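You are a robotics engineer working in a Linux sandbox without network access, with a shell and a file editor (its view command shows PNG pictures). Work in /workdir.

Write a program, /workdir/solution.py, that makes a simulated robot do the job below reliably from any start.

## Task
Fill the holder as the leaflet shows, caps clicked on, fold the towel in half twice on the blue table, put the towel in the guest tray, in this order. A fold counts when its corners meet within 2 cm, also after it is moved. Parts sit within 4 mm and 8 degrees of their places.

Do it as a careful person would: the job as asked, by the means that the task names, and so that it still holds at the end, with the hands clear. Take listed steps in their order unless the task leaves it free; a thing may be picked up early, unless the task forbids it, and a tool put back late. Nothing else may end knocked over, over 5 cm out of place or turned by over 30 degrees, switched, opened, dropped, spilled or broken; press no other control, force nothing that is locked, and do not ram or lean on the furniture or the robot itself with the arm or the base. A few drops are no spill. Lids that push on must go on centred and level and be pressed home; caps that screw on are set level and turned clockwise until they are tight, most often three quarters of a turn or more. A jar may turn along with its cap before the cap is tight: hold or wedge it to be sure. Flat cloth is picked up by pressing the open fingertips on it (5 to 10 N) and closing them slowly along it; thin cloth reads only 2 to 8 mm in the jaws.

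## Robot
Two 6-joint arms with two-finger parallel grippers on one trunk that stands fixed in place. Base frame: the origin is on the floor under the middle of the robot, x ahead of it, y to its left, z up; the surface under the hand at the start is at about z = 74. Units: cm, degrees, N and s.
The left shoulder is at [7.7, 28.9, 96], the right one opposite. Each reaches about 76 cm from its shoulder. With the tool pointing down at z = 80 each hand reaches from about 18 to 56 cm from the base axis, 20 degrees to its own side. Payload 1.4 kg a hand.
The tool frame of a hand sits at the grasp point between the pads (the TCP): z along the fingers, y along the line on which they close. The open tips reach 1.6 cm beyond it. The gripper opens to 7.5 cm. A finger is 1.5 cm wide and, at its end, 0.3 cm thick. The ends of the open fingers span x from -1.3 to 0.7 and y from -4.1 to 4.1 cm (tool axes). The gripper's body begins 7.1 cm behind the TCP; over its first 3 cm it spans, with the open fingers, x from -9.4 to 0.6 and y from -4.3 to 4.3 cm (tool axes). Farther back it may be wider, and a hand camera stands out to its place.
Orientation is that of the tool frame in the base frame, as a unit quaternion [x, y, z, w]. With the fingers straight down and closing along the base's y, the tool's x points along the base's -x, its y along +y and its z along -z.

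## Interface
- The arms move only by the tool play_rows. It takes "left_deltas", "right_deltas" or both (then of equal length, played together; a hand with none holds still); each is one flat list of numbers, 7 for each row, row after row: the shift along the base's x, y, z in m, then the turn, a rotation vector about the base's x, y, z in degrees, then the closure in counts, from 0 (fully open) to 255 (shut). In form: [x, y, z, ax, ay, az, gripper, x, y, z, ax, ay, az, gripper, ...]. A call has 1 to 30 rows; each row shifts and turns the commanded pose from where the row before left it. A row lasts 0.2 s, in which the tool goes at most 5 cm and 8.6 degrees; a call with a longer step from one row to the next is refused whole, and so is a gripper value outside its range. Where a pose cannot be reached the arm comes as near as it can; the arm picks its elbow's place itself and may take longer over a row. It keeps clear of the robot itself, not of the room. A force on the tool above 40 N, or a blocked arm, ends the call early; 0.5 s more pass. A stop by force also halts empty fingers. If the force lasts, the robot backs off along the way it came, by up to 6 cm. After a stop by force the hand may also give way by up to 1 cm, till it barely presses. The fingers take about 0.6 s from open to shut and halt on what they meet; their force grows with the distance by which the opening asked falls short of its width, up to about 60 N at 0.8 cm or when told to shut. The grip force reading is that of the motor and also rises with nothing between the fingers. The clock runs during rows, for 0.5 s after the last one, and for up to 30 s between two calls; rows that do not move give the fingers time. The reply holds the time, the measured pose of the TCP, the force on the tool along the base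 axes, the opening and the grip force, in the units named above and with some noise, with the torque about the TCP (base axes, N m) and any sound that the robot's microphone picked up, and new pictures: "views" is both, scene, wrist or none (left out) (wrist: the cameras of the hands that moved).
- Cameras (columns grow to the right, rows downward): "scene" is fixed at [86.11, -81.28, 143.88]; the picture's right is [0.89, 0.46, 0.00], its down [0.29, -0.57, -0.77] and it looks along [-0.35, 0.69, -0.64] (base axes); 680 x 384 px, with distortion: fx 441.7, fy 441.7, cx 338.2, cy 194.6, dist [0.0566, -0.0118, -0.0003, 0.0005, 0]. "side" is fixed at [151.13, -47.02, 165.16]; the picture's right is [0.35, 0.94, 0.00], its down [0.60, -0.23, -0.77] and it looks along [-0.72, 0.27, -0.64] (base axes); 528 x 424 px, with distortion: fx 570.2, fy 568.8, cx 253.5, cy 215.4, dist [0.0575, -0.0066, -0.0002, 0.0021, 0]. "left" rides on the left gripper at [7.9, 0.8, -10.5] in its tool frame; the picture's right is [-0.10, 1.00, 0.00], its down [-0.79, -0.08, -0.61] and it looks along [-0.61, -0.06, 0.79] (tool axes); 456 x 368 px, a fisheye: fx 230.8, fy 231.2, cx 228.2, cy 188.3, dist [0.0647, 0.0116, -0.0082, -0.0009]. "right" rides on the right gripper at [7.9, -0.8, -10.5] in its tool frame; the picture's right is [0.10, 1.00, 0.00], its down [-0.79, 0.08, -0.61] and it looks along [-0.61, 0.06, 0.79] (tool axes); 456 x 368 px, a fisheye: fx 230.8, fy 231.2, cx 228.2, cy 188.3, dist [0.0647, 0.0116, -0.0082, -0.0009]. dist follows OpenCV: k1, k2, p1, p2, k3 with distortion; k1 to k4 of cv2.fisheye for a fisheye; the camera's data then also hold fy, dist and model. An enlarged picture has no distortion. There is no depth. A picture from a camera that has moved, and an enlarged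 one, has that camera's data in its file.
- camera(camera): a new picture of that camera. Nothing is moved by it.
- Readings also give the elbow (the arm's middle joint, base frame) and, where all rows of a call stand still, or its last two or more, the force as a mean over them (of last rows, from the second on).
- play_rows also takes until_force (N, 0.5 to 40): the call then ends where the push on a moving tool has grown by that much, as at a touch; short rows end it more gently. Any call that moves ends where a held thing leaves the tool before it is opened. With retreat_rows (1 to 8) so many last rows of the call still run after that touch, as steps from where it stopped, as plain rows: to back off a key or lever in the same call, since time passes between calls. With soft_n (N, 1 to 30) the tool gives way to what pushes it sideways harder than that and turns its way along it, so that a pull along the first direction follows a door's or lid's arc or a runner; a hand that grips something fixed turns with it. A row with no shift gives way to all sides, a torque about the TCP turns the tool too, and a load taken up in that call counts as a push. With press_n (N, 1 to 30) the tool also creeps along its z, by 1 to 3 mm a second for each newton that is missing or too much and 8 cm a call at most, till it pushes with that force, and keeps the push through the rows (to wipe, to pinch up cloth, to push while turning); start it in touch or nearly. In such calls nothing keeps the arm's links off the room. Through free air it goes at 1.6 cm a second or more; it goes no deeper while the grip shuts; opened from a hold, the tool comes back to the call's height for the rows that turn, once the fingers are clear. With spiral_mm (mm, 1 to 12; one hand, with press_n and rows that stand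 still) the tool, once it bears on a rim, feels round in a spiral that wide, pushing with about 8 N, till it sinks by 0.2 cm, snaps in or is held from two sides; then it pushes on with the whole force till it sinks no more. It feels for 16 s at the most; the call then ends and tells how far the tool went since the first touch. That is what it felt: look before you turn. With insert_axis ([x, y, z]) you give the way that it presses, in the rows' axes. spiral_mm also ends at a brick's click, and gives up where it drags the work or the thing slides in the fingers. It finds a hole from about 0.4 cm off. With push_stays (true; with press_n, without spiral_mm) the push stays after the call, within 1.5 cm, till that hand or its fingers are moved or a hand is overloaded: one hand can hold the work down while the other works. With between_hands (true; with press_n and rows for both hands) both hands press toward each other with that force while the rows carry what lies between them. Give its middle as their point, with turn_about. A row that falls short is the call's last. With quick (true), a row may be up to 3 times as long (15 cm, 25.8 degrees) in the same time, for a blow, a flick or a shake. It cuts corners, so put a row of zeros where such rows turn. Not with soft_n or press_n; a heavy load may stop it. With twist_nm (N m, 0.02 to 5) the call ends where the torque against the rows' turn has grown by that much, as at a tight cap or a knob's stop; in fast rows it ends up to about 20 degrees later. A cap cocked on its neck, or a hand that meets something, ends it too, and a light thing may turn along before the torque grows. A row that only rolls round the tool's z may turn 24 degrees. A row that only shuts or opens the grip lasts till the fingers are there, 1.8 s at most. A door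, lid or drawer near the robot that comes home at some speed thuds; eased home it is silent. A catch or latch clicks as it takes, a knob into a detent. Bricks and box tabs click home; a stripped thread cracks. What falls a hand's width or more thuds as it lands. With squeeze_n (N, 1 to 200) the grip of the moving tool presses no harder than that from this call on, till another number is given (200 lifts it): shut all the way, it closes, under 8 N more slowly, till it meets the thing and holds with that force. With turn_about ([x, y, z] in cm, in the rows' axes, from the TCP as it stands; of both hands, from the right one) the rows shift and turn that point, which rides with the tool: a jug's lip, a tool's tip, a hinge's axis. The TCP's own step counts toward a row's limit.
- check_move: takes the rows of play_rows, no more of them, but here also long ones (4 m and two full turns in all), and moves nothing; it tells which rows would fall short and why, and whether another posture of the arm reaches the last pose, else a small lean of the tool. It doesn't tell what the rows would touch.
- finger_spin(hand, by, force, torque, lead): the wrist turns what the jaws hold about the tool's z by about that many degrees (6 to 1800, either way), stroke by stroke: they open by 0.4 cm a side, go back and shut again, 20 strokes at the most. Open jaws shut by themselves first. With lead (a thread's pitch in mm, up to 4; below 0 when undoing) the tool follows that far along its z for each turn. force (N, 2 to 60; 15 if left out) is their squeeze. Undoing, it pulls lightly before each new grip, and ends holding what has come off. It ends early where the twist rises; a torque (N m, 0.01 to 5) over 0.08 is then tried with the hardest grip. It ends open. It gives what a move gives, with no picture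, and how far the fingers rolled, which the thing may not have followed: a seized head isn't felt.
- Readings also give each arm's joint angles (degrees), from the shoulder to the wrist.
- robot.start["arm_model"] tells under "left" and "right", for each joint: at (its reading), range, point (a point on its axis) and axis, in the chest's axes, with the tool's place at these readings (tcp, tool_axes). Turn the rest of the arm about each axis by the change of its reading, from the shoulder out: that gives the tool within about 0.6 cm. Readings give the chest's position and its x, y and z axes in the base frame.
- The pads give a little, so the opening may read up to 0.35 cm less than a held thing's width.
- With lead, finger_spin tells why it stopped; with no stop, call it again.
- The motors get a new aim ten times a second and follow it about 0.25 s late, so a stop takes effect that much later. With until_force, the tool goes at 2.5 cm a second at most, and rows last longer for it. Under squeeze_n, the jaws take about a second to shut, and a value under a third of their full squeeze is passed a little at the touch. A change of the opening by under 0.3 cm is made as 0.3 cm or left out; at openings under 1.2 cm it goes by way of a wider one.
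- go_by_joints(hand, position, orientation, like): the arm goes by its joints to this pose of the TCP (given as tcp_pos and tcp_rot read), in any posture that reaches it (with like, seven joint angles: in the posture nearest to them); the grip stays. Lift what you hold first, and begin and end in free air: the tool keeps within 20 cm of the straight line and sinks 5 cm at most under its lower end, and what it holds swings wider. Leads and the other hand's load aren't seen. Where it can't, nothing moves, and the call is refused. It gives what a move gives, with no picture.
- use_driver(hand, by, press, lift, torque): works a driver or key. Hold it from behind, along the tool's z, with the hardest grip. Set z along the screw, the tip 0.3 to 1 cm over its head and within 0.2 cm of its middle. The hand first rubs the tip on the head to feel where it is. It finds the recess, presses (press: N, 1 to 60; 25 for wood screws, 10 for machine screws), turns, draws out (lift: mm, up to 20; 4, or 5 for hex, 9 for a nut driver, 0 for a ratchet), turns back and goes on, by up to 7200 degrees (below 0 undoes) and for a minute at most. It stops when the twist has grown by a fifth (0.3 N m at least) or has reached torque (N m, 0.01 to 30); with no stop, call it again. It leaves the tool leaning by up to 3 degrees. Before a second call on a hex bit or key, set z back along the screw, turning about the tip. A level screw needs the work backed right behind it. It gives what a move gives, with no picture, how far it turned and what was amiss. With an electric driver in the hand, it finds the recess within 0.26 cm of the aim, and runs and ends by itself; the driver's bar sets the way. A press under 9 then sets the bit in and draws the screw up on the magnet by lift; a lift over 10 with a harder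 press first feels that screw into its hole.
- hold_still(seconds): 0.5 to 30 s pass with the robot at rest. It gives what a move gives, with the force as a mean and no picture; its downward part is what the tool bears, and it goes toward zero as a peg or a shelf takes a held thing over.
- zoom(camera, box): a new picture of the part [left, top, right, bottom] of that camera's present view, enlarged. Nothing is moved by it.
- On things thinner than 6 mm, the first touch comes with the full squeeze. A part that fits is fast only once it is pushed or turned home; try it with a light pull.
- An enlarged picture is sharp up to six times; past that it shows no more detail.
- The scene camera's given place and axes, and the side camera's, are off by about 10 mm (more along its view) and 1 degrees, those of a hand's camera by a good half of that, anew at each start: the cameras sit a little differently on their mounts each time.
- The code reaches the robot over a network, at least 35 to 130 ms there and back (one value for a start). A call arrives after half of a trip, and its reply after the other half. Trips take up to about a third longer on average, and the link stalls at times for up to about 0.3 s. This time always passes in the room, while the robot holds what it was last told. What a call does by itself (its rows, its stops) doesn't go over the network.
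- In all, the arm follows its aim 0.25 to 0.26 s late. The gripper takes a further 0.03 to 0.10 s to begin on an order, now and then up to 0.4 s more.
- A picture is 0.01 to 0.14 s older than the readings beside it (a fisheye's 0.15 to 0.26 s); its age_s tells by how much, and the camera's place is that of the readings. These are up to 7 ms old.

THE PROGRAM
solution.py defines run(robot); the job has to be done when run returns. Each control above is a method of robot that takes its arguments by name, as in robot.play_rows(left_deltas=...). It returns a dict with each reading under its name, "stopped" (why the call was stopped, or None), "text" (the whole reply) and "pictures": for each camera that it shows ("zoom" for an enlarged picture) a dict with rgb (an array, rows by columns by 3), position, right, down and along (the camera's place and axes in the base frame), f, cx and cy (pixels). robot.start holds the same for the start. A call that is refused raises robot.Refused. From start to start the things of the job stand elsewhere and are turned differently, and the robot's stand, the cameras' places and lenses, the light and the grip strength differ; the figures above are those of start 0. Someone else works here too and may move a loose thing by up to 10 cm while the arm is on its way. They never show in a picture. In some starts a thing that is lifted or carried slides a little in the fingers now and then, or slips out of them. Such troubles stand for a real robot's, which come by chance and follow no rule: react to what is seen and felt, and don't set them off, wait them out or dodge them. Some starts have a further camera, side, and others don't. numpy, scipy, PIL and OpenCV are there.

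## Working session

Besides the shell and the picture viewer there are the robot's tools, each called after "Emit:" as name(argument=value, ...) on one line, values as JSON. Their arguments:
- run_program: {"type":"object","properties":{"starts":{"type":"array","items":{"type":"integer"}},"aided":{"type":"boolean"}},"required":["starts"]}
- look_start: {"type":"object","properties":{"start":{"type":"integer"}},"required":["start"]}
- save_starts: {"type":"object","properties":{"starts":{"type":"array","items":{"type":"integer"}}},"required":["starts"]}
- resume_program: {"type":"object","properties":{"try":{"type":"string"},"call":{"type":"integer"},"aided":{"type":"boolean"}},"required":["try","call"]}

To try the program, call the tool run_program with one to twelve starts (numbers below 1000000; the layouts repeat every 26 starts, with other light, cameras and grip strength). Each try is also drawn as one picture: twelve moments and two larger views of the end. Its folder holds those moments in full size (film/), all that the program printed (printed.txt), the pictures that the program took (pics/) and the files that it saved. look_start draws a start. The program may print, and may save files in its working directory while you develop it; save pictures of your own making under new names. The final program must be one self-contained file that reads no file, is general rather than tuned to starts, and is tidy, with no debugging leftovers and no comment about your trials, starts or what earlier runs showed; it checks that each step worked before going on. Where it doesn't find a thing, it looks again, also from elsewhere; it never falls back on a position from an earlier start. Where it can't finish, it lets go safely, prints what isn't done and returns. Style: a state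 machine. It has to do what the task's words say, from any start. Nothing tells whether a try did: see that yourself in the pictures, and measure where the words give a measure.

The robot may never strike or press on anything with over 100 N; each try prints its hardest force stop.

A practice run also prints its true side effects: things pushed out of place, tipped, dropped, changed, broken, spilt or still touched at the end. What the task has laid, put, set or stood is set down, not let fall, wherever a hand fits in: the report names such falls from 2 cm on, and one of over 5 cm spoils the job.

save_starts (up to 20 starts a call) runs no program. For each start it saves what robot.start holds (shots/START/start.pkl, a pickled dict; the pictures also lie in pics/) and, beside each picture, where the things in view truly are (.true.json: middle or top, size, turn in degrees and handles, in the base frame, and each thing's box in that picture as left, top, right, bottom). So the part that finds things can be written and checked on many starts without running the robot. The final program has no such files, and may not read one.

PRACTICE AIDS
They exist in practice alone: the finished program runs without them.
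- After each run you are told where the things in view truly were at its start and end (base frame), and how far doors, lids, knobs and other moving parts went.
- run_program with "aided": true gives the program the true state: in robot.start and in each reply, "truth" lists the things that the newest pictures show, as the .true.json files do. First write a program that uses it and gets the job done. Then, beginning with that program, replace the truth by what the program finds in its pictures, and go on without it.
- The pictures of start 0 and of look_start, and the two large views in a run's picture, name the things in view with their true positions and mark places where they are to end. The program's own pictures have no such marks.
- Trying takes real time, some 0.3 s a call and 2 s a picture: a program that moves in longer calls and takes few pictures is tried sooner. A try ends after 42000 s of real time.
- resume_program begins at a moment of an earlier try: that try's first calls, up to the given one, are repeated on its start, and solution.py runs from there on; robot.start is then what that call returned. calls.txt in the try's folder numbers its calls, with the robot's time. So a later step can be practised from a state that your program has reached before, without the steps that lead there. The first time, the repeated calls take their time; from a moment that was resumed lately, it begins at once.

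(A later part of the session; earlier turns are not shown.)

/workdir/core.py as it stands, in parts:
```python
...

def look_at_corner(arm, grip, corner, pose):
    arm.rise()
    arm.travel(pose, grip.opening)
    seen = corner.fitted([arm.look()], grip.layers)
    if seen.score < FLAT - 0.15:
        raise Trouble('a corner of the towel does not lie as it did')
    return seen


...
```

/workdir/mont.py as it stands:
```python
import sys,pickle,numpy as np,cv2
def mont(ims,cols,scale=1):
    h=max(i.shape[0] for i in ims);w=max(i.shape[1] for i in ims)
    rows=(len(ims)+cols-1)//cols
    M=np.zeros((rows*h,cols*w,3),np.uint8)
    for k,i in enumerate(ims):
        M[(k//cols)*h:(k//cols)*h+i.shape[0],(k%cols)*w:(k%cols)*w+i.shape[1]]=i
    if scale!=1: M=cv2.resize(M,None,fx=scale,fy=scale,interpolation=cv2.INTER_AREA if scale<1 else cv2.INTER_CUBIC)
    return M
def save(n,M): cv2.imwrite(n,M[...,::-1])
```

Emit:
run_program(starts=[128,130,131,134,137,138,139,142,144,146,148,149], aided=true)

```text
start 128: the program ran to its end; ended at 825 s after 515 calls; force stops 0; side effects: none; picture: runs/060_start128/film.png
truly, at the start (base frame, cm): mini shampoo bottle middle [36.0, 27.1, 77.6], turned -161.0 degrees; mini hair oil bottle middle [55.2, 32.0, 77.6], turned 50.0 degrees; mini body wash bottle middle [47.2, 36.0, 77.6], turned -162.0 degrees; mini lotion bottle middle [24.9, 16.7, 77.6], turned 35.0 degrees; talc shaker middle [39.7, 17.7, 77.3], turned 35.0 degrees; bottle cap middle [28.6, 31.1, 74.8], turned 89.0 degrees; bottle cap middle [39.4, 36.9, 74.8], turned 35.0 degrees; bottle cap middle [39.0, 7.8, 74.8], turned 120.0 degrees; bottle cap middle [33.8, 20.6, 74.8], turned -89.0 degrees; towel middle [34.3, 1.2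, 76.4], its own corners [[33.6, 10.9, 74.3], [30.6, -2.7, 74.3], [28.6, -3.2, 76.9], [39.6, 12.1, 74.8]], 23% lying open; blue table top [49.0, -2.0, 74.0], turned -90.0 degrees; tray top [35.8, -34.6, 74.5], turned -117.0 degrees; bottle holder middle [47.5, -2.0, 75.2], turned -90.0 degrees; guest tray middle [35.8, -34.6, 75.4], turned -117.0 degrees; leaflet middle [70.6, -12.7, 87.3], turned -86.0 degrees
truly, at the end (base frame, cm): mini shampoo bottle middle [47.5, 9.4, 78.4], turned 118.0 degrees; mini hair oil bottle middle [47.5, 3.7, 78.4], turned -15.0 degrees; mini body wash bottle middle [47.5, -1.9, 78.4], turned 121.0 degrees; mini lotion bottle middle [47.5, -7.5, 78.4], turned 10.0 degrees; talc shaker middle [47.5, -13.2, 78.1], turned 1.0 degrees; bottle cap middle [47.5, 3.7, 81.9], turned 99.0 degrees; bottle cap middle [47.5, -7.5, 81.9], turned -19.0 degrees; bottle cap middle [47.5, 9.4, 81.9], turned 140.0 degrees; bottle cap middle [47.5, -1.9, 81.9], turned -108.0 degrees; towel middle [38.0, -35.5, 75.7], its own corners [[30.9, -27.7, 76.9], [33.5, -25.6, 74.8], [30.8, -27.0, 74.8], [30.6, -26.7, 75.3]], 27% lying open; blue table top [49.0, -2.0, 74.0], turned -90.0 degrees; tray top [35.8, -34.6, 74.5], turned -117.0 degrees; guest tray middle [35.8, -34.6, 75.4], turned -117.0 degrees
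Done: the holder is filled and the folded towel lies in the tray.

start 130: the program ran to its end; ended at 611 s after 377 calls; force stops 0; side effects: none; picture: runs/060_start130/film.png
truly, at the start (base frame, cm): mini shampoo bottle middle [22.2, 4.5, 77.6], turned -44.0 degrees; mini hair oil bottle middle [37.7, 16.0, 77.6], turned 0.0 degrees; mini body wash bottle middle [39.8, 27.1, 77.6], turned 13.0 degrees; mini lotion bottle middle [32.6, -6.4, 77.6], turned -63.0 degrees; talc shaker middle [45.0, 12.4, 77.3], turned -27.0 degrees; bottle cap middle [21.5, 10.8, 74.8], turned -145.0 degrees; bottle cap middle [32.0, 6.0, 74.8], turned -31.0 degrees; bottle cap middle [32.2, 20.5, 74.8], turned -26.0 degrees; bottle cap middle [46.5, 3.4, 74.8], turned 89.0 degrees; towel middle [53.1, -16.4, 76.1], its own corners [[44.6, -13.7, 74.3], [55.3, -21.4, 74.3], [56.1, -24.1, 77.1], [46.2, -5.3, 74.3]], 24% lying open; blue table top [64.3, 4.9, 74.0], turned -45.0 degrees; tray top [75.0, -30.8, 74.5], turned -31.0 degrees; bottle holder middle [63.3, 3.9, 75.2], turned -45.0 degrees
truly, at the end (base frame, cm): mini shampoo bottle middle [55.0, 12.0, 78.4], turned 104.0 degrees; mini hair oil bottle middle [55.3, 8.7, 77.9], turned 81.0 degrees; mini body wash bottle middle [63.0, 4.1, 78.4], turned -5.0 degrees; mini lotion bottle middle [67.1, 0.1, 78.4], turned -80.0 degrees; talc shaker middle [71.1, -3.9, 78.1], turned -49.0 degrees; bottle cap middle [60.1, 8.1, 77.3], turned 159.0 degrees; bottle cap middle [67.1, 0.1, 81.9], turned -59.0 degrees; bottle cap middle [36.2, 10.7, 74.8], turned 117.0 degrees; bottle cap middle [63.0, 4.1, 81.9], turned 98.0 degrees; towel middle [53.1, -16.4, 76.1], its own corners [[44.6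, -13.7, 74.3], [55.3, -21.4, 74.3], [56.1, -24.1, 77.1], [46.2, -5.3, 74.3]], 24% lying open; blue table top [64.3, 4.9, 74.0], turned -45.0 degrees; tray top [75.0, -30.8, 74.5], turned -31.0 degrees
Setback in put: the cap does not snap onto the hair oil.
Setback in put: the cap does not snap onto the hair oil.
Setback in pick: the right arm stopped: stopped in row 6 (right hand): the held thing left the tool; the commanded pose is now the measured one.
Setback in pick: the cap is not as it was seen before.
Setback in put: the left arm stopped: stopped in row 10 (left hand): the held thing left the tool; the commanded pose is now the measured one.
Setback in put: the cap does not snap onto the hair oil.
Setback in put: the cap does not snap onto the hair oil.
Setback in put: the cap does not snap onto the hair oil.
Setback in put: the cap does not snap onto the hair oil.
Setback in put: the cap does not snap onto the hair oil.
Not done: the shampoo has no cap on.
Not done: the hair oil has no cap on.
Not done: the towel does not lie folded in the tray; 0 of its 2 folds are made.

start 131: the program ran to its end; ended at 646 s after 416 calls; force stops 0; side effects: none; picture: runs/060_start131/film.png
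truly, at the start (base frame, cm): mini shampoo bottle middle [39.1, 24.1, 77.6], turned 162.0 degrees; mini hair oil bottle middle [45.8, 20.2, 77.6], turned -49.0 degrees; mini body wash bottle middle [63.1, 29.2, 77.6], turned 98.0 degrees; mini lotion bottle middle [47.6, 12.4, 77.6], turned -126.0 degrees; talc shaker middle [62.0, 17.7, 77.3], turned 94.0 degrees; bottle cap middle [56.7, 24.6, 74.8], turned -175.0 degrees; bottle cap middle [47.8, 29.5, 74.8], turned -65.0 degrees; bottle cap middle [49.9, 39.3, 74.8], turned -116.0 degrees; bottle cap middle [41.1, 12.0, 74.8], turned -56.0 degrees; towel middle [38.3, -8.0, 76.2], its own corners [[33.3, 1.0, 74.3], [35.7, -12.7, 74.3], [36.0, -19.7, 76.2], [40.3, 4.4, 74.3]], 25% lying open; blue table top [59.0, -2.0, 74.0], turned -90.0 degrees; tray top [43.5, -34.5, 74.5], turned -79.0 degrees; bottle holder middle [57.5, -2.0, 75.2], turned -90.0 degrees; guest tray middle [43.5, -34.5, 75.4], turned -79.0 degrees
truly, at the end (base frame, cm): mini shampoo bottle middle [57.6, 9.3, 78.4], turned 119.0 degrees; mini hair oil bottle middle [57.4, 3.7, 78.4], turned -78.0 degrees; mini body wash bottle middle [57.5, -1.9, 78.4], turned 67.0 degrees; mini lotion bottle middle [57.6, -7.7, 78.4], turned -170.0 degrees; talc shaker middle [57.5, -13.3, 78.1], turned 80.0 degrees; bottle cap middle [57.5, -1.9, 81.9], turned 159.0 degrees; bottle cap middle [57.4, 3.7, 81.9], turned -92.0 degrees; bottle cap middle [57.6, 9.3, 81.9], turned -152.0 degrees; bottle cap middle [57.6, -7.7, 81.9], turned -82.0 degrees; towel middle [43.9, -32.8, 75.8], its own corners [[33.5, -27.1, 74.8], [34.3, -29.0, 77.0], [33.0, -29.5, 76.0], [32.9, -29.8, 75.1]], 27% lying open; blue table top [59.0, -2.0, 74.0], turned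 -90.0 degrees; tray top [43.4, -34.5, 74.5], turned -79.0 degrees; guest tray middle [43.4, -34.5, 75.4], turned -79.0 degrees
Done: the holder is filled and the folded towel lies in the tray.

start 134: the program ran to its end; ended at 740 s after 498 calls; force stops 0; side effects: none; picture: runs/060_start134/film.png
truly, at the start (base frame, cm): mini shampoo bottle middle [34.3, 53.0, 77.6], turned -91.0 degrees; mini hair oil bottle middle [24.2, 27.5, 77.6], turned 127.0 degrees; mini body wash bottle middle [24.8, 61.6, 77.6], turned 143.0 degrees; mini lotion bottle middle [17.9, 60.2, 77.6], turned -6.0 degrees; talc shaker middle [36.6, 66.9, 77.3], turned 11.0 degrees; bottle cap middle [5.5, 45.2, 74.8], turned -90.0 degrees; bottle cap middle [24.7, 36.7, 74.8], turned 48.0 degrees; bottle cap middle [31.8, 47.9, 74.8], turned -61.0 degrees; bottle cap middle [23.6, 46.9, 74.8], turned -168.0 degrees; towel middle [40.3, 22.2, 76.1], its own corners [[35.9, 29.8, 74.3], [38.6, 17.0, 74.3], [37.1, 15.2, 76.9], [43.8, 34.2, 74.3]], 24% lying open; blue table top [50.2, 40.3, 74.0], turned -45.0 degrees; tray top [65.7, 8.3, 74.5], turned -51.0 degrees; bottle holder middle [49.1, 39.2, 75.2], turned -45.0 degrees; guest tray middle [65.7, 8.3, 75.4], turned -51.0 degrees
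truly, at the end (base frame, cm): mini shampoo bottle middle [41.2, 47.0, 78.4], turned -60.0 degrees; mini hair oil bottle middle [45.1, 43.1, 78.4], turned -145.0 degrees; mini body wash bottle middle [49.1, 39.3, 78.4], turned 51.0 degrees; mini lotion bottle middle [53.2, 35.4, 78.4], turned -67.0 degrees; talc shaker middle [57.0, 31.3, 78.1], turned -33.0 degrees; bottle cap middle [41.2, 47.0, 81.9], turned -64.0 degrees; bottle cap middle [45.1, 43.1, 81.9], turned -13.0 degrees; bottle cap middle [49.1, 39.3, 81.9], turned -98.0 degrees; bottle cap middle [53.2, 35.4, 81.9], turned -161.0 degrees; towel middle [65.1, 11.1, 76.1], its own corners [[54.1, 7.8, 76.6], [54.9, 8.1, 75.3], [58.0, 7.2, 74.7], [58.2, 5.0, 79.9]], 23% lying open; blue table top [50.2, 40.3, 74.0], turned -45.0 degrees; tray top [65.7, 8.3, 74.5], turned -51.0 degrees; bottle holder middle [49.2, 39.2, 75.2], turned -45.0 degrees
Done: the holder is filled and the folded towel lies in the tray.

start 137: the program ran to its end; ended at 942 s after 530 calls; force stops 0; side effects: none; picture: runs/060_start137/film.png
truly, at the start (base frame, cm): mini shampoo bottle middle [40.4, 33.3, 77.6], turned 161.0 degrees; mini hair oil bottle middle [38.5, 55.8, 77.6], turned 54.0 degrees; mini body wash bottle middle [30.6, 24.4, 77.6], turned 17.0 degrees; mini lotion bottle middle [43.6, 42.8, 77.6], turned -162.0 degrees; talc shaker middle [31.8, 41.4, 77.3], turned -5.0 degrees; bottle cap middle [35.8, 22.4, 74.8], turned -46.0 degrees; bottle cap middle [21.2, 40.0, 74.8], turned -19.0 degrees; bottle cap middle [43.9, 27.1, 74.8], turned 70.0 degrees; bottle cap middle [25.4, 28.1, 74.8], turned -24.0 degrees; towel middle [52.0, 6.1, 76.2], its own corners [[44.9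, 13.0, 74.3], [50.3, 0.8, 74.3], [52.0, -3.6, 76.5], [50.2, 18.1, 74.3]], 24% lying open; blue table top [64.3, 26.2, 74.0], turned -45.0 degrees; tray top [75.7, -10.7, 74.5], turned -36.0 degrees; bottle holder middle [63.3, 25.1, 75.2], turned -45.0 degrees; leaflet middle [69.5, 44.5, 87.3], turned -45.0 degrees
truly, at the end (base frame, cm): mini shampoo bottle middle [55.5, 33.0, 78.4], turned 135.0 degrees; mini hair oil bottle middle [59.2, 29.0, 78.4], turned -1.0 degrees; mini body wash bottle middle [63.3, 25.1, 78.4], turned 61.0 degrees; mini lotion bottle middle [67.4, 21.1, 78.4], turned 69.0 degrees; talc shaker middle [71.3, 17.1, 78.1], turned -70.0 degrees; bottle cap middle [63.3, 25.1, 81.9], turned -36.0 degrees; bottle cap middle [55.5, 33.0, 81.9], turned 57.0 degrees; bottle cap middle [67.4, 21.1, 81.9], turned 67.0 degrees; bottle cap middle [59.2, 29.0, 81.9], turned 42.0 degrees; towel middle [37.4, 20.7, 75.4], its own corners [[28.9, 41.0, 74.3], [37.8, 15.6, 74.2], [52.8, 2.1, 75.3], [29.9, 32.7, 74.2]], 37% lying open; blue table top [64.3, 26.2, 74.0], turned -45.0 degrees; tray top [75.7, -10.7, 74.5], turned -36.0 degrees; guest tray middle [75.7, -10.7, 75.4], turned -36.0 degrees
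Setback in pick: the left arm stopped: stopped in row 6 (left hand): the held thing left the tool; the commanded pose is now the measured one.
Setback in pick: the left arm stopped: stopped in row 5 (left hand): the held thing left the tool; the commanded pose is now the measured one.
Setback in spread_out: the right arm has no way with the towel.
Setback in spread_out: something holds the right arm back.
Setback in spread_out: the right arm has no way with the towel.
Setback in spread_out: the right arm has no way with the towel.
Setback in spread_out: the right arm has no way with the towel.
RuntimeError: time cap

start 138: the program ran to its end; ended at 1100 s after 670 calls; force stops 0; side effects: none; picture: runs/060_start138/film.png
truly, at the start (base frame, cm): mini shampoo bottle middle [69.6, 21.6, 77.6], turned -65.0 degrees; mini hair oil bottle middle [47.2, 11.8, 77.6], turned -151.0 degrees; mini body wash bottle middle [44.0, 19.3, 77.6], turned 171.0 degrees; mini lotion bottle middle [50.2, 25.9, 77.6], turned -160.0 degrees; talc shaker middle [56.4, 20.4, 77.3], turned 166.0 degrees; bottle cap middle [64.5, 2.7, 74.8], turned 32.0 degrees; bottle cap middle [60.3, 9.2, 74.8], turned -127.0 degrees; bottle cap middle [55.0, 0.1, 74.8], turned 70.0 degrees; bottle cap middle [70.8, 1.9, 74.8], turned 51.0 degrees; towel middle [35.0, -3.3, 76.1], its own corners [[41.0, 4.4, 74.3], [29.8, -2.9, 74.3], [21.8, -8.8, 74.6], [47.0, 1.3, 74.3]], 26% lying open; blue table top [54.4, -14.9, 74.0], turned -135.0 degrees; tray top [23.7, -28.8, 74.5], turned -148.0 degrees; guest tray middle [23.7, -28.8, 75.4], turned -148.0 degrees; bottle holder middle [53.4, -13.8, 75.2], turned -135.0 degrees
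truly, at the end (base frame, cm): mini shampoo bottle middle [61.3, -6.1, 78.4], turned -104.0 degrees; mini hair oil bottle middle [57.5, -9.9, 78.4], turned -166.0 degrees; mini body wash bottle middle [53.3, -13.8, 78.4], turned 129.0 degrees; mini lotion bottle middle [49.3, -17.7, 78.4], turned 155.0 degrees; talc shaker middle [45.6, -21.8, 78.1], turned 125.0 degrees; bottle cap middle [57.5, -9.9, 81.9], turned 19.0 degrees; bottle cap middle [53.3, -13.8, 81.9], turned -149.0 degrees; bottle cap middle [49.3, -17.7, 81.9], turned 55.0 degrees; bottle cap middle [61.3, -6.1, 81.9], turned 26.0 degrees; towel middle [22.4, -27.5, 76.1], its own corners [[24.7, -37.7, 75.0], [27.7, -30.5, 77.5], [20.8, -38.3, 77.1], [22.2, -37.7, 77.1]], 24% lying open; blue table top [54.4, -14.9, 74.0], turned -135.0 degrees; tray top [23.7, -28.8, 74.5], turned -148.0 degrees; guest tray middle [23.7, -28.8, 75.4], turned -148.0 degrees
Done: the holder is filled and the folded towel lies in the tray.

start 139: the program ran to its end; ended at 772 s after 466 calls; force stops 0; side effects: none; picture: runs/060_start139/film.png
truly, at the start (base frame, cm): mini shampoo bottle middle [52.2, 16.8, 77.6], turned 161.0 degrees; mini hair oil bottle middle [68.2, 28.1, 77.6], turned -171.0 degrees; mini body wash bottle middle [55.9, 23.9, 77.6], turned -159.0 degrees; mini lotion bottle middle [36.8, 41.5, 77.6], turned -45.0 degrees; talc shaker middle [66.4, 39.8, 77.3], turned 69.0 degrees; bottle cap middle [40.2, 27.5, 74.8], turned 140.0 degrees; bottle cap middle [46.7, 25.1, 74.8], turned 162.0 degrees; bottle cap middle [35.1, 32.9, 74.8], turned -22.0 degrees; bottle cap middle [50.5, 37.2, 74.8], turned -179.0 degrees; towel middle [44.9, -0.2, 76.2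], its own corners [[40.5, 7.6, 74.3], [42.4, -5.3, 74.3], [42.3, -8.3, 78.3], [47.4, 12.1, 74.4]], 23% lying open; blue table top [64.0, 3.0, 74.0], turned -90.0 degrees; tray top [49.3, -31.6, 74.5], turned -67.0 degrees; guest tray middle [49.3, -31.6, 75.4], turned -67.0 degrees; bottle holder middle [62.5, 3.0, 75.2], turned -90.0 degrees
truly, at the end (base frame, cm): mini shampoo bottle middle [62.6, 14.1, 78.4], turned 148.0 degrees; mini hair oil bottle middle [62.4, 8.7, 78.4], turned 170.0 degrees; mini body wash bottle middle [62.6, 3.1, 78.4], turned -163.0 degrees; mini lotion bottle middle [62.5, -2.5, 78.4], turned -96.0 degrees; talc shaker middle [62.4, -8.0, 78.1], turned 26.0 degrees; bottle cap middle [62.6, 3.1, 81.9], turned 119.0 degrees; bottle cap middle [62.5, -2.5, 81.9], turned 139.0 degrees; bottle cap middle [62.6, 14.1, 81.9], turned -43.0 degrees; bottle cap middle [62.4, 8.7, 81.9], turned 152.0 degrees; towel middle [49.6, -29.2, 75.7], its own corners [[38.2, -26.3, 74.8], [39.3, -28.3, 76.4], [38.4, -29.6, 75.9], [38.2, -28.2, 75.5]], 27% lying open; blue table top [64.0, 3.0, 74.0], turned -90.0 degrees; tray top [49.3, -31.6, 74.5], turned -67.0 degrees; guest tray middle [49.3, -31.6, 75.4], turned -67.0 degrees
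Done: the holder is filled and the folded towel lies in the tray.

start 142: the program ran to its end; ended at 949 s after 567 calls; force stops 0; side effects: none; picture: runs/060_start142/film.png
truly, at the start (base frame, cm): mini shampoo bottle middle [34.0, 12.3, 77.6], turned -83.0 degrees; mini hair oil bottle middle [62.5, 10.0, 77.6], turned -25.0 degrees; mini body wash bottle middle [35.3, 3.7, 77.6], turned -104.0 degrees; mini lotion bottle middle [36.1, 24.2, 77.6], turned 137.0 degrees; talc shaker middle [65.4, 26.3, 77.3], turned -29.0 degrees; bottle cap middle [44.5, 16.1, 74.8], turned -129.0 degrees; bottle cap middle [39.1, 11.9, 74.8], turned -66.0 degrees; bottle cap middle [45.8, 22.8, 74.8], turned -29.0 degrees; bottle cap middle [51.4, 7.2, 74.8], turned 155.0 degrees; towel middle [40.3, -18.8, 76.5], its own corners [[37.4, -9.5, 74.3], [36.5, -22.6, 74.3], [43.6, -33.7, 77.6], [44.5, -9.0, 74.3]], 25% lying open; blue table top [59.0, -12.0, 74.0], turned -90.0 degrees; tray top [55.1, -38.5, 74.5], turned -92.0 degrees; bottle holder middle [57.5, -12.0, 75.2], turned -90.0 degrees; guest tray middle [55.1, -38.5, 75.4], turned -92.0 degrees
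truly, at the end (base frame, cm): mini shampoo bottle middle [57.4, -0.9, 78.4], turned -81.0 degrees; mini hair oil bottle middle [57.6, -6.5, 78.4], turned -40.0 degrees; mini body wash bottle middle [57.5, -12.1, 78.4], turned -89.0 degrees; mini lotion bottle middle [57.4, -17.5, 78.4], turned 60.0 degrees; talc shaker middle [57.6, -23.3, 78.1], turned -98.0 degrees; bottle cap middle [57.5, -12.1, 81.9], turned -178.0 degrees; bottle cap middle [57.4, -0.9, 81.9], turned -83.0 degrees; bottle cap middle [57.6, -6.5, 81.9], turned -53.0 degrees; bottle cap middle [57.4, -17.5, 81.9], turned 130.0 degrees; towel middle [57.4, -39.4, 75.8], its own corners [[47.9, -34.6, 75.2], [47.2, -33.2, 76.2], [48.6, -32.9, 76.9], [48.9, -33.9, 74.8]], 27% lying open; blue table top [59.0, -12.0, 74.0], turned -90.0 degrees; tray top [55.1, -38.5, 74.5], turned -92.0 degrees
Setback in pick: the cap is not as it was seen before.
Done: the holder is filled and the folded towel lies in the tray.

start 144: the program ran to its end; ended at 867 s after 523 calls; force stops 0; side effects: none; picture: runs/060_start144/film.png
truly, at the start (base frame, cm): mini shampoo bottle middle [27.7, 39.6, 77.6], turned -158.0 degrees; mini hair oil bottle middle [48.3, 37.6, 77.6], turned -18.0 degrees; mini body wash bottle middle [41.7, 7.4, 77.6], turned -41.0 degrees; mini lotion bottle middle [32.0, 12.6, 77.6], turned -174.0 degrees; talc shaker middle [25.2, 16.3, 77.3], turned -10.0 degrees; bottle cap middle [46.6, 18.0, 74.8], turned 155.0 degrees; bottle cap middle [34.0, 34.0, 74.8], turned 42.0 degrees; bottle cap middle [55.6, 29.2, 74.8], turned -54.0 degrees; bottle cap middle [44.5, 12.4, 74.8], turned 121.0 degrees; towel middle [55.9, -8.3, 76.6], its own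 corners [[47.1, -3.5, 74.3], [54.9, -13.5, 74.3], [64.2, -21.2, 75.6], [52.9, 2.6, 74.3]], 24% lying open; blue table top [64.3, 12.0, 74.0], turned -45.0 degrees; tray top [74.2, -25.5, 74.5], turned -43.0 degrees; bottle holder middle [63.3, 11.0, 75.2], turned -45.0 degrees
truly, at the end (base frame, cm): mini shampoo bottle middle [55.4, 18.9, 78.4], turned 121.0 degrees; mini hair oil bottle middle [59.5, 14.9, 78.4], turned -43.0 degrees; mini body wash bottle middle [63.3, 11.1, 78.4], turned -27.0 degrees; mini lotion bottle middle [67.4, 7.0, 78.4], turned -162.0 degrees; talc shaker middle [71.4, 3.0, 78.1], turned 63.0 degrees; bottle cap middle [59.5, 14.9, 81.9], turned 156.0 degrees; bottle cap middle [55.4, 18.9, 81.9], turned 69.0 degrees; bottle cap middle [67.4, 7.0, 81.9], turned -73.0 degrees; bottle cap middle [63.3, 11.1, 81.9], turned 128.0 degrees; towel middle [74.2, -23.2, 76.1], its own corners [[66.0, -25.7, 74.8], [63.4, -27.6, 75.6], [63.2, -28.5, 74.8], [66.0, -27.0, 74.8]], 26% lying open; blue table top [64.3, 12.0, 74.0], turned -45.0 degrees; tray top [74.2, -25.5, 74.5], turned -43.0 degrees
Setback in pick: the cap is not as it was seen before.
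Setback in spread_out: something holds the left arm back.
Done: the holder is filled and the folded towel lies in the tray.

start 146: the program ran to its end; ended at 920 s after 539 calls; force stops 0; side effects: none; picture: runs/060_start146/film.png
truly, at the start (base frame, cm): mini shampoo bottle middle [36.3, -7.2, 77.6], turned 46.0 degrees; mini hair oil bottle middle [21.5, 8.5, 77.6], turned 44.0 degrees; mini body wash bottle middle [27.3, 11.8, 77.6], turned -112.0 degrees; mini lotion bottle middle [49.8, 18.4, 77.6], turned -54.0 degrees; talc shaker middle [50.9, 29.9, 77.3], turned 132.0 degrees; bottle cap middle [42.7, 35.5, 74.8], turned 35.0 degrees; bottle cap middle [31.3, 40.8, 74.8], turned 17.0 degrees; bottle cap middle [30.2, 0.8, 74.8], turned -6.0 degrees; bottle cap middle [50.4, 7.9, 74.8], turned -76.0 degrees; towel middle [57.3, -15.8, 76.4], its own corners [[51.0, -8.3, 74.3], [56.1, -20.8, 74.3], [56.6, -24.3, 78.3], [57.0, -3.5, 74.5]], 23% lying open; blue table top [64.3, 4.9, 74.0], turned -45.0 degrees; tray top [76.8, -30.0, 74.5], turned -45.0 degrees; bottle holder middle [63.3, 3.9, 75.2], turned -45.0 degrees
truly, at the end (base frame, cm): mini shampoo bottle middle [55.2, 11.8, 78.4], turned 77.0 degrees; mini hair oil bottle middle [59.3, 8.0, 78.4], turned 146.0 degrees; mini body wash bottle middle [63.1, 3.9, 78.4], turned -38.0 degrees; mini lotion bottle middle [67.1, -0.1, 78.4], turned -52.0 degrees; talc shaker middle [71.2, -3.9, 78.1], turned 97.0 degrees; bottle cap middle [67.1, -0.1, 81.9], turned -1.0 degrees; bottle cap middle [59.3, 8.0, 81.9], turned -44.0 degrees; bottle cap middle [63.1, 3.9, 81.9], turned 19.0 degrees; bottle cap middle [55.2, 11.8, 81.9], turned -130.0 degrees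; towel middle [43.8, -3.8, 74.8], its own corners [[52.9, -21.6, 74.3], [29.9, 10.6, 74.3], [28.9, 8.9, 76.5], [52.5, -22.6, 75.9]], 47% lying open; blue table top [64.3, 4.9, 74.0], turned -45.0 degrees; tray top [76.8, -30.0, 74.5], turned -45.0 degrees; bottle holder middle [63.3, 3.9, 75.2], turned -45.0 degrees; leaflet middle [83.8, 9.5, 87.3], turned -55.0 degrees
Setback in spread_out: something holds the left arm back.
Setback in shake_out: the hands stopped: stopped in row 5 (right hand): the held thing left the tool; the commanded pose is now the measured one.
RuntimeError: time cap

start 148: the program ran to its end; ended at 923 s after 538 calls; force stops 0; side effects: none; picture: runs/060_start148/film.png
truly, at the start (base frame, cm): mini shampoo bottle middle [40.0, 35.9, 77.6], turned -53.0 degrees; mini hair oil bottle middle [18.2, 33.6, 77.6], turned 150.0 degrees; mini body wash bottle middle [32.5, 33.8, 77.6], turned -35.0 degrees; mini lotion bottle middle [32.7, 43.8, 77.6], turned 28.0 degrees; talc shaker middle [23.7, 18.9, 77.3], turned 108.0 degrees; bottle cap middle [54.5, 48.9, 74.8], turned -144.0 degrees; bottle cap middle [35.9, 27.9, 74.8], turned -83.0 degrees; bottle cap middle [43.9, 27.7, 74.8], turned 75.0 degrees; bottle cap middle [29.4, 20.6, 74.8], turned -170.0 degrees; towel middle [34.2, -0.6, 76.3], its own corners [[34.0, 9.2, 74.3], [30.2, -4.1, 74.3], [30.7, -13.4, 77.0], [42.0, 9.0, 74.3]], 22% lying open; blue table top [49.0, 8.0, 74.0], turned -90.0 degrees; tray top [36.7, -27.9, 74.5], turned -117.0 degrees; guest tray middle [36.7, -27.9, 75.4], turned -117.0 degrees; bottle holder middle [47.5, 8.0, 75.2], turned -90.0 degrees; leaflet middle [68.3, 17.6, 87.3], turned -81.0 degrees
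truly, at the end (base frame, cm): mini shampoo bottle middle [48.2, 18.3, 78.8], turned -72.0 degrees; mini hair oil bottle middle [47.6, 13.5, 78.4], turned -121.0 degrees; mini body wash bottle middle [47.7, 8.0, 78.4], turned -131.0 degrees; mini lotion bottle middle [47.5, 2.4, 78.4], turned -64.0 degrees; talc shaker middle [47.5, -3.4, 78.1], turned 55.0 degrees; bottle cap middle [48.9, 17.3, 82.0], turned 179.0 degrees; bottle cap middle [47.5, 2.4, 81.9], turned -113.0 degrees; bottle cap middle [47.7, 8.0, 81.9], turned 51.0 degrees; bottle cap middle [47.6, 13.5, 81.9], turned -155.0 degrees; towel middle [37.2, 43.2, 74.9], its own corners [[31.7, 62.3, 75.2], [44.0, 26.0, 75.3], [27.4, 23.1, 74.3], [48.3, 49.2, 74.3]], 55% lying open; blue table top [49.0, 8.0, 74.0], turned -90.0 degrees; tray top [36.7, -27.9, 74.5], turned -117.0 degrees; bottle holder middle [47.6, 7.9, 75.2], turned -90.0 degrees; leaflet middle [68.3, 17.6, 87.3], turned -81.0 degrees; guest tray middle [36.7, -27.9, 75.4], turned -117.0 degrees
RuntimeError: time cap

start 149: the program ran to its end; ended at 930 s after 543 calls; force stops 0; side effects: none; picture: runs/060_start149/film.png
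truly, at the start (base frame, cm): mini shampoo bottle middle [38.2, 21.0, 77.6], turned 176.0 degrees; mini hair oil bottle middle [31.7, 27.9, 77.6], turned 53.0 degrees; mini body wash bottle middle [38.9, 13.8, 77.6], turned 165.0 degrees; mini lotion bottle middle [45.4, 1.2, 77.6], turned 135.0 degrees; talc shaker middle [25.4, 0.7, 77.3], turned -65.0 degrees; bottle cap middle [44.9, 38.9, 74.8], turned -68.0 degrees; bottle cap middle [53.7, 31.5, 74.8], turned -56.0 degrees; bottle cap middle [39.9, 4.5, 74.8], turned -173.0 degrees; bottle cap middle [48.1, 17.1, 74.8], turned 27.0 degrees; towel middle [36.4, -15.8, 76.4], its own corners [[36.6, -6.3, 74.3], [31.8, -19.5, 74.3], [31.2, -15.9, 79.2], [45.1, -7.5, 74.3]], 21% lying open; blue table top [54.0, -7.0, 74.0], turned -90.0 degrees; tray top [39.1, -34.6, 74.5], turned -94.0 degrees; bottle holder middle [52.5, -7.0, 75.2], turned -90.0 degrees; guest tray middle [39.1, -34.6, 75.4], turned -94.0 degrees; leaflet middle [73.7, -8.9, 87.3], turned -94.0 degrees
truly, at the end (base frame, cm): mini shampoo bottle middle [52.4, 4.2, 78.4], turned 145.0 degrees; mini hair oil bottle middle [52.6, -1.4, 78.4], turned 37.0 degrees; mini body wash bottle middle [52.5, -7.1, 78.4], turned -178.0 degrees; mini lotion bottle middle [52.4, -12.7, 78.4], turned 177.0 degrees; talc shaker middle [52.4, -18.3, 78.1], turned -108.0 degrees; bottle cap middle [52.4, 4.2, 81.9], turned -111.0 degrees; bottle cap middle [52.6, -1.4, 81.9], turned -92.0 degrees; bottle cap middle [52.4, -12.7, 81.9], turned 162.0 degrees; bottle cap middle [52.5, -7.1, 81.9], turned 5.0 degrees; towel middle [47.8, 32.2, 74.8], its own corners [[56.6, 10.6, 75.0], [33.6, 40.0, 74.4], [50.8, 52.7, 74.7], [39.0, 16.6, 74.3]], 57%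 lying open; tray top [39.1, -34.6, 74.5], turned -94.0 degrees; bottle holder middle [52.5, -7.0, 75.2], turned -90.0 degrees; guest tray middle [39.1, -34.6, 75.4], turned -94.0 degrees; leaflet middle [73.7, -8.9, 87.3], turned -94.0 degrees
Setback in spread_out: the right arm has no way with the towel.
Setback in spread_out: the right arm has no way with the towel.
Setback in spread_out: the right arm has no way with the towel.
Setback in spread_out: the right arm has no way with the towel.
Setback in spread_out: the right arm has no way with the towel.
Setback in spread_out: the right arm has no way with the towel.
RuntimeError: time cap
```

```bash
cd /workdir; cat st.py; python st.py 060 | awk '!s[$0]++'
```

```text
"""corner statistics of folds: st.py RUN..."""
from rp import *
import re
def main(run):
    lines=open(f'runs/{run}/log.txt').read().split('\n'); st=None; order=None; prev=None
    for l in lines:
        if l.startswith('=='): st=l.split()[1]; n=int(l.split()[3])
        if '## view area' in l or '## released' in l: c=np.array(eval(re.search(r'\[\[.*?\]\]',l).group()))
        if l.startswith('== fold_across'):
            job=snap(run,n); flap,end=job.ends
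            if prev is None and 'c' not in dir(): c=np.array([t for t in start(run)['truth'] if 'towel' in t['name']][0]['own_corners'])
            d=norm((c-end.point)[:,:2]); i=np.argsort(d); e=sorted(i[:2],key=lambda k:c[k,2]); f=sorted(i[2:],key=lambda k:-c[k,2]); order=e+f
            h=azimuth(c[f].mean(0)-c[e].mean(0))+90*end.side; F=flat_pose(*c[e[0],:2],h); side=end.side
            loc=lambda c,F:(carry(inverse(F),c[order])*(1,side,1))
            q=loc(c,F); print('\n'+run[-7:],n,'1:',q[1,:2].round(1),(q[2]-q[3])[:2].round(1),'len %.1f'%-q[3,1],end=' ')
        if '## released' in l and order and st=='fold_across': print('2:',*loc(c,F).round(1),end=' ')
        if l.startswith('== view_towel') and prev=='stow' and order:
            job=snap(run,n); G=flat_pose(*c[order[0],:2],job.open_side); q=loc(c,G); 
            if (place(job.scene.tray)-c[order[0]])@G[:3,0]<0: q[:,:2]*=-1
            print('3:',*q[1:].round(1),end=' ')
        if l.startswith('=='): prev=st
for a in sys.argv[1:]:
    for r in sorted(glob.glob(f'runs/{a}*')): main(r[5:])
print()

tart128 449 1: [1.9 2. ] [ 1.8 -1.7] len 37.6 2: [ 0.  -0.   0.3] [1.8 2.  0.9] [3.  0.8 1.9] [1.7 1.8 1.5] 3: [2.5 1.7 0.8] [3.1 1.3 2.9] [2.3 2.  1.3] 
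tart131 349 1: [-1.2  0.6] [0.1 0.3] len 39.1 2: [ 0.  -0.   0.3] [-1.4  0.5  1.8] [-1.4  0.8  2.8] [-1.5 -0.4  3.1] 3: [2.5 1.1 1.1] [2.3 0.9 2. ] [ 2.  -0.4  3. ] 
tart134 433 1: [-1.8  1.5] [-4.5  1.9] len 39.3 2: [0.  0.  0.3] [-1.9  1.4  1.6] [-2.1  1.3  2.3] [ 4.3 -0.7  4.6] 3: [-2.6  1.9  1.3] [-2.9  2.7  2.6] [1.9 1.2 5.9] 
tart138 603 1: [-0.3  0.2] [-1.8  1. ] len 39.6 2: [0.2 0.1 0.3] [-0.2  0.3  1.9] [-2.1 -0.5  2.2] [ 7.7 -6.1  2.7] 3: [-2.1 -1.3  3.1] [-3.6 -1.6  3.1] [ 6.4 -4.5  3.5] 
tart139 400 1: [-2.7 -0.2] [ 0.5 -0.3] len 39.0 2: [ 0.  -0.   0.3] [-2.7 -0.2  1.9] [-0.9  1.   2.6] [-1.5 -0.5  3.2] 3: [1.8 0.7 1.5] [3.2 1.  1.9] [ 2.3 -0.3  2.4] 
tart142 500 1: [0.5 0.5] [-0.4  0.7] len 39.6 2: [ 0.  -0.   0.3] [0.6 0.5 0.8] [-0.4  0.5  1.8] [-0.6 -1.4  2.5] 3: [0.8 0.9 1.2] [-0.6  1.7  2.2] [-1.   0.4  2.9] 
tart144 458 1: [1.1 0.7] [-0.8  1.1] len 39.7 2: [0.  0.  0.3] [1.1 0.7 0.9] [-0.8  0.4  0.7] [-0.6 -0.8  2. ] 3: [0.9 1.  0.8] [-0.1  4.   0.8] [-0.6  3.2  1.6] 
```

```bash
cd /workdir && for s in 128 131 134 138 139 142 144 146; do echo "#### $s"; awk '/^== fold_lengthwise/{buf=""} /##/{buf=buf"\n"$0} /^== fold_across/{print buf; exit} END{if("'$s'"=="146")print buf}' runs/060_start$s/log.txt | grep -v "## view\|## released" | sed 's/  */ /g; s/look_at_corner/look/; s/## //; s/score //' | cut -c1-150; done
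```

```text
#### 128

 look left 0.90 moved [ 0.2 0.2 -4. ] {3: [1.2, 0.4, 0.5]}
 nip_hem ok op 3.5 left gap 0.25 nip [ 0.2 -2.2 -0.1] tilt 6 side 1 {3: [2.1, -2.8, 1.3]}
 look right 0.75 moved [0.2 0.3 3. ] {2: [1.3, -0.5, 0.6]}
 nip_hem ok op 3.5 right gap 0.23 nip [ 1. -2.3 0.3] tilt 37 side 1 {2: [0.2, -2.6, 0.3]}
 stretch 36.9 z [ 76.9 74.8 100.2 101.7]
 lower 0.99 moved [ 0.1 0.4 -1. ] {0: [1.6, -0.1, 1.2]}
 lower 0.97 moved [-0.7 -0.1 -4. ] {1: [1.9, -0.7, 0.3]}
 lower 0.94 moved [0.1 0.3 0. ] {0: [1.5, -0.1, 1.2]}
 lower 1.00 moved [ 0.1 -0.6 0. ] {1: [1.8, -1.0, 0.3]}
 laid left nip [ 2.9 -2.8 1.4] lean -4 {0: [2.0, -0.0, 1.1], 3: [3.9, -1.1, 2.8]}
 laid right nip [ 2.8 -1.1 1.1] lean 35 {1: [2.2, -1.0, 0.3], 2: [4.2, 0.4, 1.1]}
 after {0: [1.7, -0.0, 1.0], 3: [0.0, -1.9, 0.8]}
 after {1: [2.2, -1.0, 0.3], 2: [4.2, 0.9, 1.1]}
 box [13.4 41.1] tray -44.4
#### 131

 look left 0.92 moved [-0.1 0.1 1. ] {2: [0.4, -0.3, 0.3]}
 nip_hem ok op 3.5 left gap 0.15 nip [ 0.1 -1.7 0.2] tilt 12 side 1 {2: [1.6, -2.0, 0.3]}
 look right 0.98 moved [-0.1 0.4 -2. ] {3: [0.3, -0.3, 0.3]}
 nip_hem ok op 3.5 right gap 0.13 nip [ 0.8 -1.9 0.1] tilt 14 side 1 {3: [-0.2, -1.5, 1.0]}
 stretch 37.0 z [ 75.7 77.5 101.8 101. ]
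 lower 0.99 moved [-0.1 0.6 0. ] {1: [0.4, -0.3, 0.6]}
 lower 0.83 moved [ 0.7 1. -8. ] {0: [2.0, 0.0, 0.3]}
 lower 0.99 moved [ 0.1 -0.2 -1. ] {1: [0.3, -0.3, 0.6]}
 lower 0.81 moved [ 0.3 0.3 -10. ] {0: [1.7, 0.2, 0.3]}
 laid left nip [ 2.3 -1.6 1.8] lean -13 {1: [0.3, -0.3, 0.4], 2: [1.8, -0.4, 1.7]}
 laid right nip [ 2.4 -1. 1.7] lean 16 {0: [1.6, 0.1, 0.2], 3: [2.2, 0.1, 2.6]}
 after {1: [0.4, -0.3, 0.5], 2: [0.5, -0.6, 1.4]}
 after {0: [1.4, 0.1, 0.3], 3: [0.3, 0.9, 2.4]}
 box [12.8 40. ] tray -56.1
#### 134

 look left 0.78 moved [ 0.2 -0.2 2. ] {0: [-0.5, 0.1, 0.6]}
 nip_hem ok op 3.5 left gap 0.22 nip [ 0.2 -1.7 0.2] tilt 12 side 1 {0: [2.2, -0.9, 0.2]}
 look right 0.99 moved [-0.1 0.1 0. ] {1: [-0.6, -0.7, 0.3]}
 nip_hem ok op 3.5 right gap 0.29 nip [ 1.7 -2.9 0.6] tilt 39 side 1 {1: [0.1, -1.8, 0.9]}
 stretch 37.0 z [100.6 99.6 75.2 76.3]
 lower 0.94 moved [-1.5 0.4 -5. ] {3: [1.2, -0.0, 0.3]}
 lower 0.95 moved [-2.1 -1.5 -1. ] {2: [2.5, -1.0, 0.3]}
 lower 0.80 moved [-0.2 0.6 -1. ] {3: [1.1, -0.0, 0.3]}
 lower 0.96 moved [ 0.2 -0.4 -1. ] {2: [2.5, -0.9, 0.3]}
 laid left nip [ 2.5 -2.7 1.8] lean -12 {0: [2.4, -1.1, 1.4], 3: [1.1, -0.0, 0.3]}
 laid right nip [ 2.4 -1. 2.1] lean 35 {1: [2.1, 0.2, 1.8], 2: [2.4, -1.3, 0.2]}
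 after {0: [-3.4, -2.2, 1.0], 3: [0.9, -0.0, 0.3]}
 after {1: [0.3, 0.3, 1.9], 2: [2.0, -1.3, 0.3]}
 box [12.6 41.3] tray -58.1
#### 138

 look left 0.91 moved [ 0.4 -0.1 -1. ] {2: [-0.6, -0.6, 0.6]}
 nip_hem ok op 3.5 left gap 0.15 nip [ 0.5 -2.2 0.1] tilt 13 side 1 {2: [1.7, -1.6, 0.3]}
 look right 0.91 moved [0.4 0.4 0. ] {3: [0.2, -0.1, 1.5]}
 nip_hem ok op 3.5 right gap 0.28 nip [ 0.8 -1.4 0.3] tilt 14 side 1 {3: [-1.1, -0.6, 1.5]}
 stretch 36.4 z [ 75.7 75. 99.3 101.2]
 lower 0.92 moved [-1.2 1.4 -7. ] {1: [2.0, -1.2, 0.3]}
 lower 0.94 moved [-1.9 0.4 -3. ] {0: [1.9, 0.3, 0.3]}
 lower 0.83 moved [0.1 0.3 1. ] {1: [1.9, -1.2, 0.3]}
 lower 0.92 moved [-0.2 -0.5 -3. ] {0: [1.8, 0.4, 0.3]}
 laid left nip [ 2.4 -2.8 2. ] lean -12 {1: [1.9, -1.2, 0.3], 2: [1.6, -1.9, 2.0]}
 laid right nip [ 2.3 -1.6 1.7] lean 14 {0: [1.8, 0.3, 0.3], 3: [1.7, 0.2, 3.0]}
 after {1: [2.0, -1.2, 0.3], 2: [0.2, -2.1, 2.7]}
 after {0: [1.3, 0.4, 0.3], 3: [1.0, 0.7, 2.1]}
 box [12.2 40.7] tray -47.8
#### 139

 look left 0.99 moved [ 0.3 -0.2 -1. ] {2: [-0.6, -0.2, 0.3]}
 nip_hem ok op 3.5 left gap 0.25 nip [ 0.2 -2.2 0.3] tilt 13 side -1 {2: [-1.1, -1.1, 1.4]}
 look right 1.00 moved [-0.7 0.8 -4. ] {3: [-0.5, -0.0, 0.5]}
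 nip_hem ok op 3.5 right gap 0.21 nip [ 0.9 -2.6 0.3] tilt 14 side 1 {3: [-0.4, -1.7, 1.4]}
 stretch 36.3 z [ 75.9 77.3 102.6 100.6]
 lower 1.00 moved [-1. 1.2 1. ] {1: [-0.3, -0.2, 0.9]}
 lower 0.83 moved [ 0. 1.9 -10. ] {0: [2.0, 0.1, 0.3]}
 lower 1.00 moved [-0.1 -0.3 -1. ] {1: [-0.2, -0.3, 0.9]}
 lower 0.78 moved [ 0.1 0.8 -16. ] {0: [2.0, 0.4, 0.3]}
 laid left nip [ 2.2 -1.8 1.6] lean 12 {1: [-0.2, -0.4, 0.9], 2: [1.2, -0.8, 2.6]}
 laid right nip [ 2.4 -1.4 1.8] lean 17 {0: [1.9, 0.3, 0.2], 3: [2.1, 0.0, 2.8]}
 after {1: [-0.2, -0.4, 0.8], 2: [0.3, -0.1, 1.2]}
 after {0: [1.7, 0.4, 0.3], 3: [-0.9, 1.0, 1.8]}
 box [12.9 40.8] tray -52.7
#### 142

 look left 0.91 moved [0.1 0.1 2. ] {1: [-1.0, 0.1, 0.3]}
 nip_hem ok op 3.5 left gap 0.29 nip [-0.1 -1.4 0.4] tilt 12 side 1 {1: [1.2, -0.1, 0.2]}
 look right 1.00 moved [-0.4 0.4 -2. ] {0: [-0.4, -0.8, 0.3]}
 nip_hem ok op 3.5 right gap 0.25 nip [ 0.9 -2.8 0.3] tilt 14 side 1 {0: [0.3, -2.0, 0.5]}
 stretch 37.4 z [100.2 101.1 78. 75. ]
 lower 0.97 moved [ 1.7 2.4 -4. ] {2: [-0.9, -0.3, 0.3]}
 lower 0.99 moved [-0.4 1.8 -4. ] {3: [-0.5, -0.3, 0.3]}
 lower 1.00 moved [0. 0.4 0. ] {2: [-0.8, -0.2, 0.3]}
 lower 0.98 moved [ 0. -0.6 1. ] {3: [-0.6, -0.5, 0.3]}
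 laid left nip [ 2.4 -2.4 1.7] lean -12 {1: [1.1, -1.4, 1.5], 2: [-0.7, -0.2, 0.3]}
 laid right nip [ 2.2 -0.8 1.7] lean 13 {0: [1.3, 0.4, 1.9], 3: [-0.5, -0.5, 0.3]}
 after {1: [-1.1, -1.0, 0.9], 2: [-0.7, -0.3, 0.3]}
 after {0: [-0.2, -0.1, 1.0], 3: [-0.7, -0.6, 0.3]}
 box [13.1 40.4] tray -61.6
#### 144

 look left 1.01 moved [ 0.1 -0.1 0. ] {2: [0.2, 0.2, 0.3]}
 nip_hem ok op 3.5 left gap 0.25 nip [ 0.6 -2.3 0.6] tilt 14 side -1 {1: [-2.5, -6.0, 1.6], 2: [-1.1, -2.2, 0.7]}
 look right 0.93 moved [-0.1 -0.2 -1. ] {3: [0.1, -1.1, 0.6]}
 nip_hem ok op 3.5 right gap 0.38 nip [ 0.1 -1.8 0.2] tilt 13 side -1 {3: [0.6, -1.6, 0.7]}
 stretch 37.7 z [ 75.5 76.9 101.7 101.1]
 lower 1.00 moved [-0.3 1.2 -2. ] {1: [0.2, 0.4, 0.3]}
 lower 1.01 moved [-0.7 -0.1 -1. ] {0: [0.3, -0.8, 0.3]}
 lower 1.01 moved [-0.2 0.3 0. ] {1: [0.1, 0.4, 0.3]}
 lower 1.02 moved [ 0.3 -0.2 1. ] {0: [0.2, -0.9, 0.3]}
 laid left nip [ 2.3 -2.3 1.9] lean 13 {1: [0.1, 0.4, 0.3], 2: [2.5, -0.4, 1.9]}
 laid right nip [ 2.4 -0.5 1.8] lean -13 {0: [0.2, -0.9, 0.3], 3: [2.5, -0.0, 1.8]}
 after {1: [0.1, 0.4, 0.3], 2: [-0.6, -0.7, 1.2]}
 after {0: [0.3, -0.9, 0.3], 3: [1.4, -0.2, 1.1]}
 box [13.5 41.1] tray -51.1
#### 146
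```

```bash
cd /workdir && cat vw.py; for s in 128 131 134 138 139; do ls runs/060_start$s/o*wise* | xargs -n1 basename | tr '\n' ' '; echo; done; ./lw 060_start138 580 597 200
```

```text
import sys,glob
from mont import *
cols=int(sys.argv[1]); sc=float(sys.argv[2]); f=[x for a in sys.argv[3:] for x in sorted(glob.glob(a))]
ims=[]
for x in f:
    i=cv2.imread(x)[...,::-1].copy(); cv2.putText(i,x.split('/')[-1][:-4],(3,16),0,.55,(255,255,0),2); ims.append(i)
save('v/a.png',mont(ims,cols,sc)); print(len(f))
o0414_wise_si.png o0417_wise_si.png o0418_wise_sc.png o0422_wise_si.png o0423_wise_sc.png o0427_wise_si.png o0428_wise_sc.png o0432_wise_si.png o0433_wise_sc.png o0435_wise_si.png o0436_wise_sc.png 
o0309_wise_si.png o0311_wise_sc.png o0313_wise_si.png o0314_wise_sc.png o0318_wise_si.png o0319_wise_sc.png o0323_wise_si.png o0324_wise_sc.png o0328_wise_si.png o0329_wise_sc.png o0331_wise_si.png o0332_wise_sc.png 
o0393_wise_si.png o0395_wise_sc.png o0397_wise_si.png o0398_wise_sc.png o0402_wise_si.png o0403_wise_sc.png o0407_wise_si.png o0408_wise_sc.png o0412_wise_si.png o0413_wise_sc.png o0415_wise_si.png o0416_wise_sc.png 
o0378_wise_si.png o0380_wise_sc.png o0382_wise_si.png o0383_wise_sc.png o0387_wise_si.png o0388_wise_sc.png o0392_wise_si.png o0393_wise_sc.png o0397_wise_si.png o0398_wise_sc.png o0400_wise_si.png o0401_wise_sc.png o0563_wise_si.png o0564_wise_sc.png o0566_wise_si.png o0567_wise_sc.png o0571_wise_si.png o0572_wise_sc.png o0576_wise_si.png o0577_wise_sc.png o0581_wise_si.png o0582_wise_sc.png o0583_wise_si.png o0584_wise_sc.png o0586_wise_si.png o0587_wise_sc.png 
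o0365_wise_si.png o0367_wise_sc.png o0369_wise_si.png o0370_wise_sc.png o0374_wise_si.png o0375_wise_sc.png o0379_wise_si.png o0380_wise_sc.png o0384_wise_si.png o0385_wise_sc.png o0387_wise_si.png o0388_wise_sc.png 
580 camera right fold_lengthwise>fold_lengthwise>look
      lower ## score 0.92 moved [-0.2 -0.5 -3. ] {0: [1.8, 0.4, 0.3]}
581 t974 follow>sweep>sweep 6  l [51.94 22.85 78.43] F[ 1.4 -0.3 -0.3] gap 0.15/40.7 r [31.23 -6.29 78.94] F[0.9 0.1 1. ] gap 0.25/39.0 
582 zoom side [156, 143, 382, 368] follow>sweep>film
583 zoom scene [261, 130, 463, 332] follow>sweep>film
584 zoom side [271, 253, 374, 355] follow>sweep>film
585 zoom scene [298, 242, 391, 335] follow>sweep>film
586 t976 follow>sweep>sweep 3  l [52.2  23.46 77.55] F[-0.6 -0.5 -0.7] gap 0.15/41.4 r [30.9  -5.16 77.46] F[ 0.2 -0.2  1.3] gap 0.25/39.9 
587 zoom side [160, 146, 385, 371] follow>sweep>film
588 zoom scene [263, 134, 464, 336] follow>sweep>film
      laid ## left nip [ 2.4 -2.8  2. ] lean -12 {1: [1.9, -1.2, 0.3], 2: [1.6, -1.9, 2.0]}
      laid ## right nip [ 2.3 -1.6  1.7] lean 14 {0: [1.8, 0.3, 0.3], 3: [1.7, 0.2, 3.0]}
589 t978 fold_lengthwise>release>release 6  l [52.15 23.68 77.3 ] F[-0.7 -0.6  0. ] gap 3.01/0.0 r [30.74 -5.26 77.25] F[ 0.1 -0.7  0.4] gap 3.01/0.1 
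590 t980 release>rise>line 8  l [51.75 23.85 85.56] F[-0.9  0.2 -0.8] gap 3.01/0.1 
591 t982 release>rise>line 8  r [30.59 -5.68 85.7 ] F[ 0.3 -0.9  0.1] gap 3.01/0.2 
  ## released [[29.8, -6.6, 74.3], [54.0, 24.8, 74.3], [52.0, 25.1, 76.7], [29.4, -6.6, 76.1]] open 0.47 d03,12 0.4 2.0 01,23 39.6 38.9 02,13 38.7 39.9
      release 
592 camera left fold_lengthwise>release>look
      after ## {1: [2.0, -1.2, 0.3], 2: [0.2, -2.1, 2.7]}
593 camera right fold_lengthwise>release>look
      after ## {0: [1.3, 0.4, 0.3], 3: [1.0, 0.7, 2.1]}
== view_towel call 593 real 2998
594 t987 park>travel 19  r [ 19.7  -50.04 100.26] F[ 0.7  0.2 -0.1] gap 3.01/0.0 
595 t989 look_at>travel 8  l [52.01 14.03 91.24] F[-1.9  0.6 -0.4] gap 7.47/0.1 
596 camera left look_at>look
597 t991 look_at>travel 6  l [39.56  1.03 91.04] F[ 0.8 -1.5  0.9] gap 7.47/0.2 
```

```bash
cd /workdir && python - <<'E'
import cv2,glob
print(cv2.imread('runs/060_start138/o0563_wise_si.png').shape)
E
python vw.py 4 0.62 'runs/060_start138/o056[3467]_wise*' 'runs/060_start131/o03{09,11,13,14}_wise*' 'runs/060_start131/o0309*' 'runs/060_start131/o031[134]*' 'runs/060_start134/o039[3578]*'
```

```text
(425, 528, 3)
12
```

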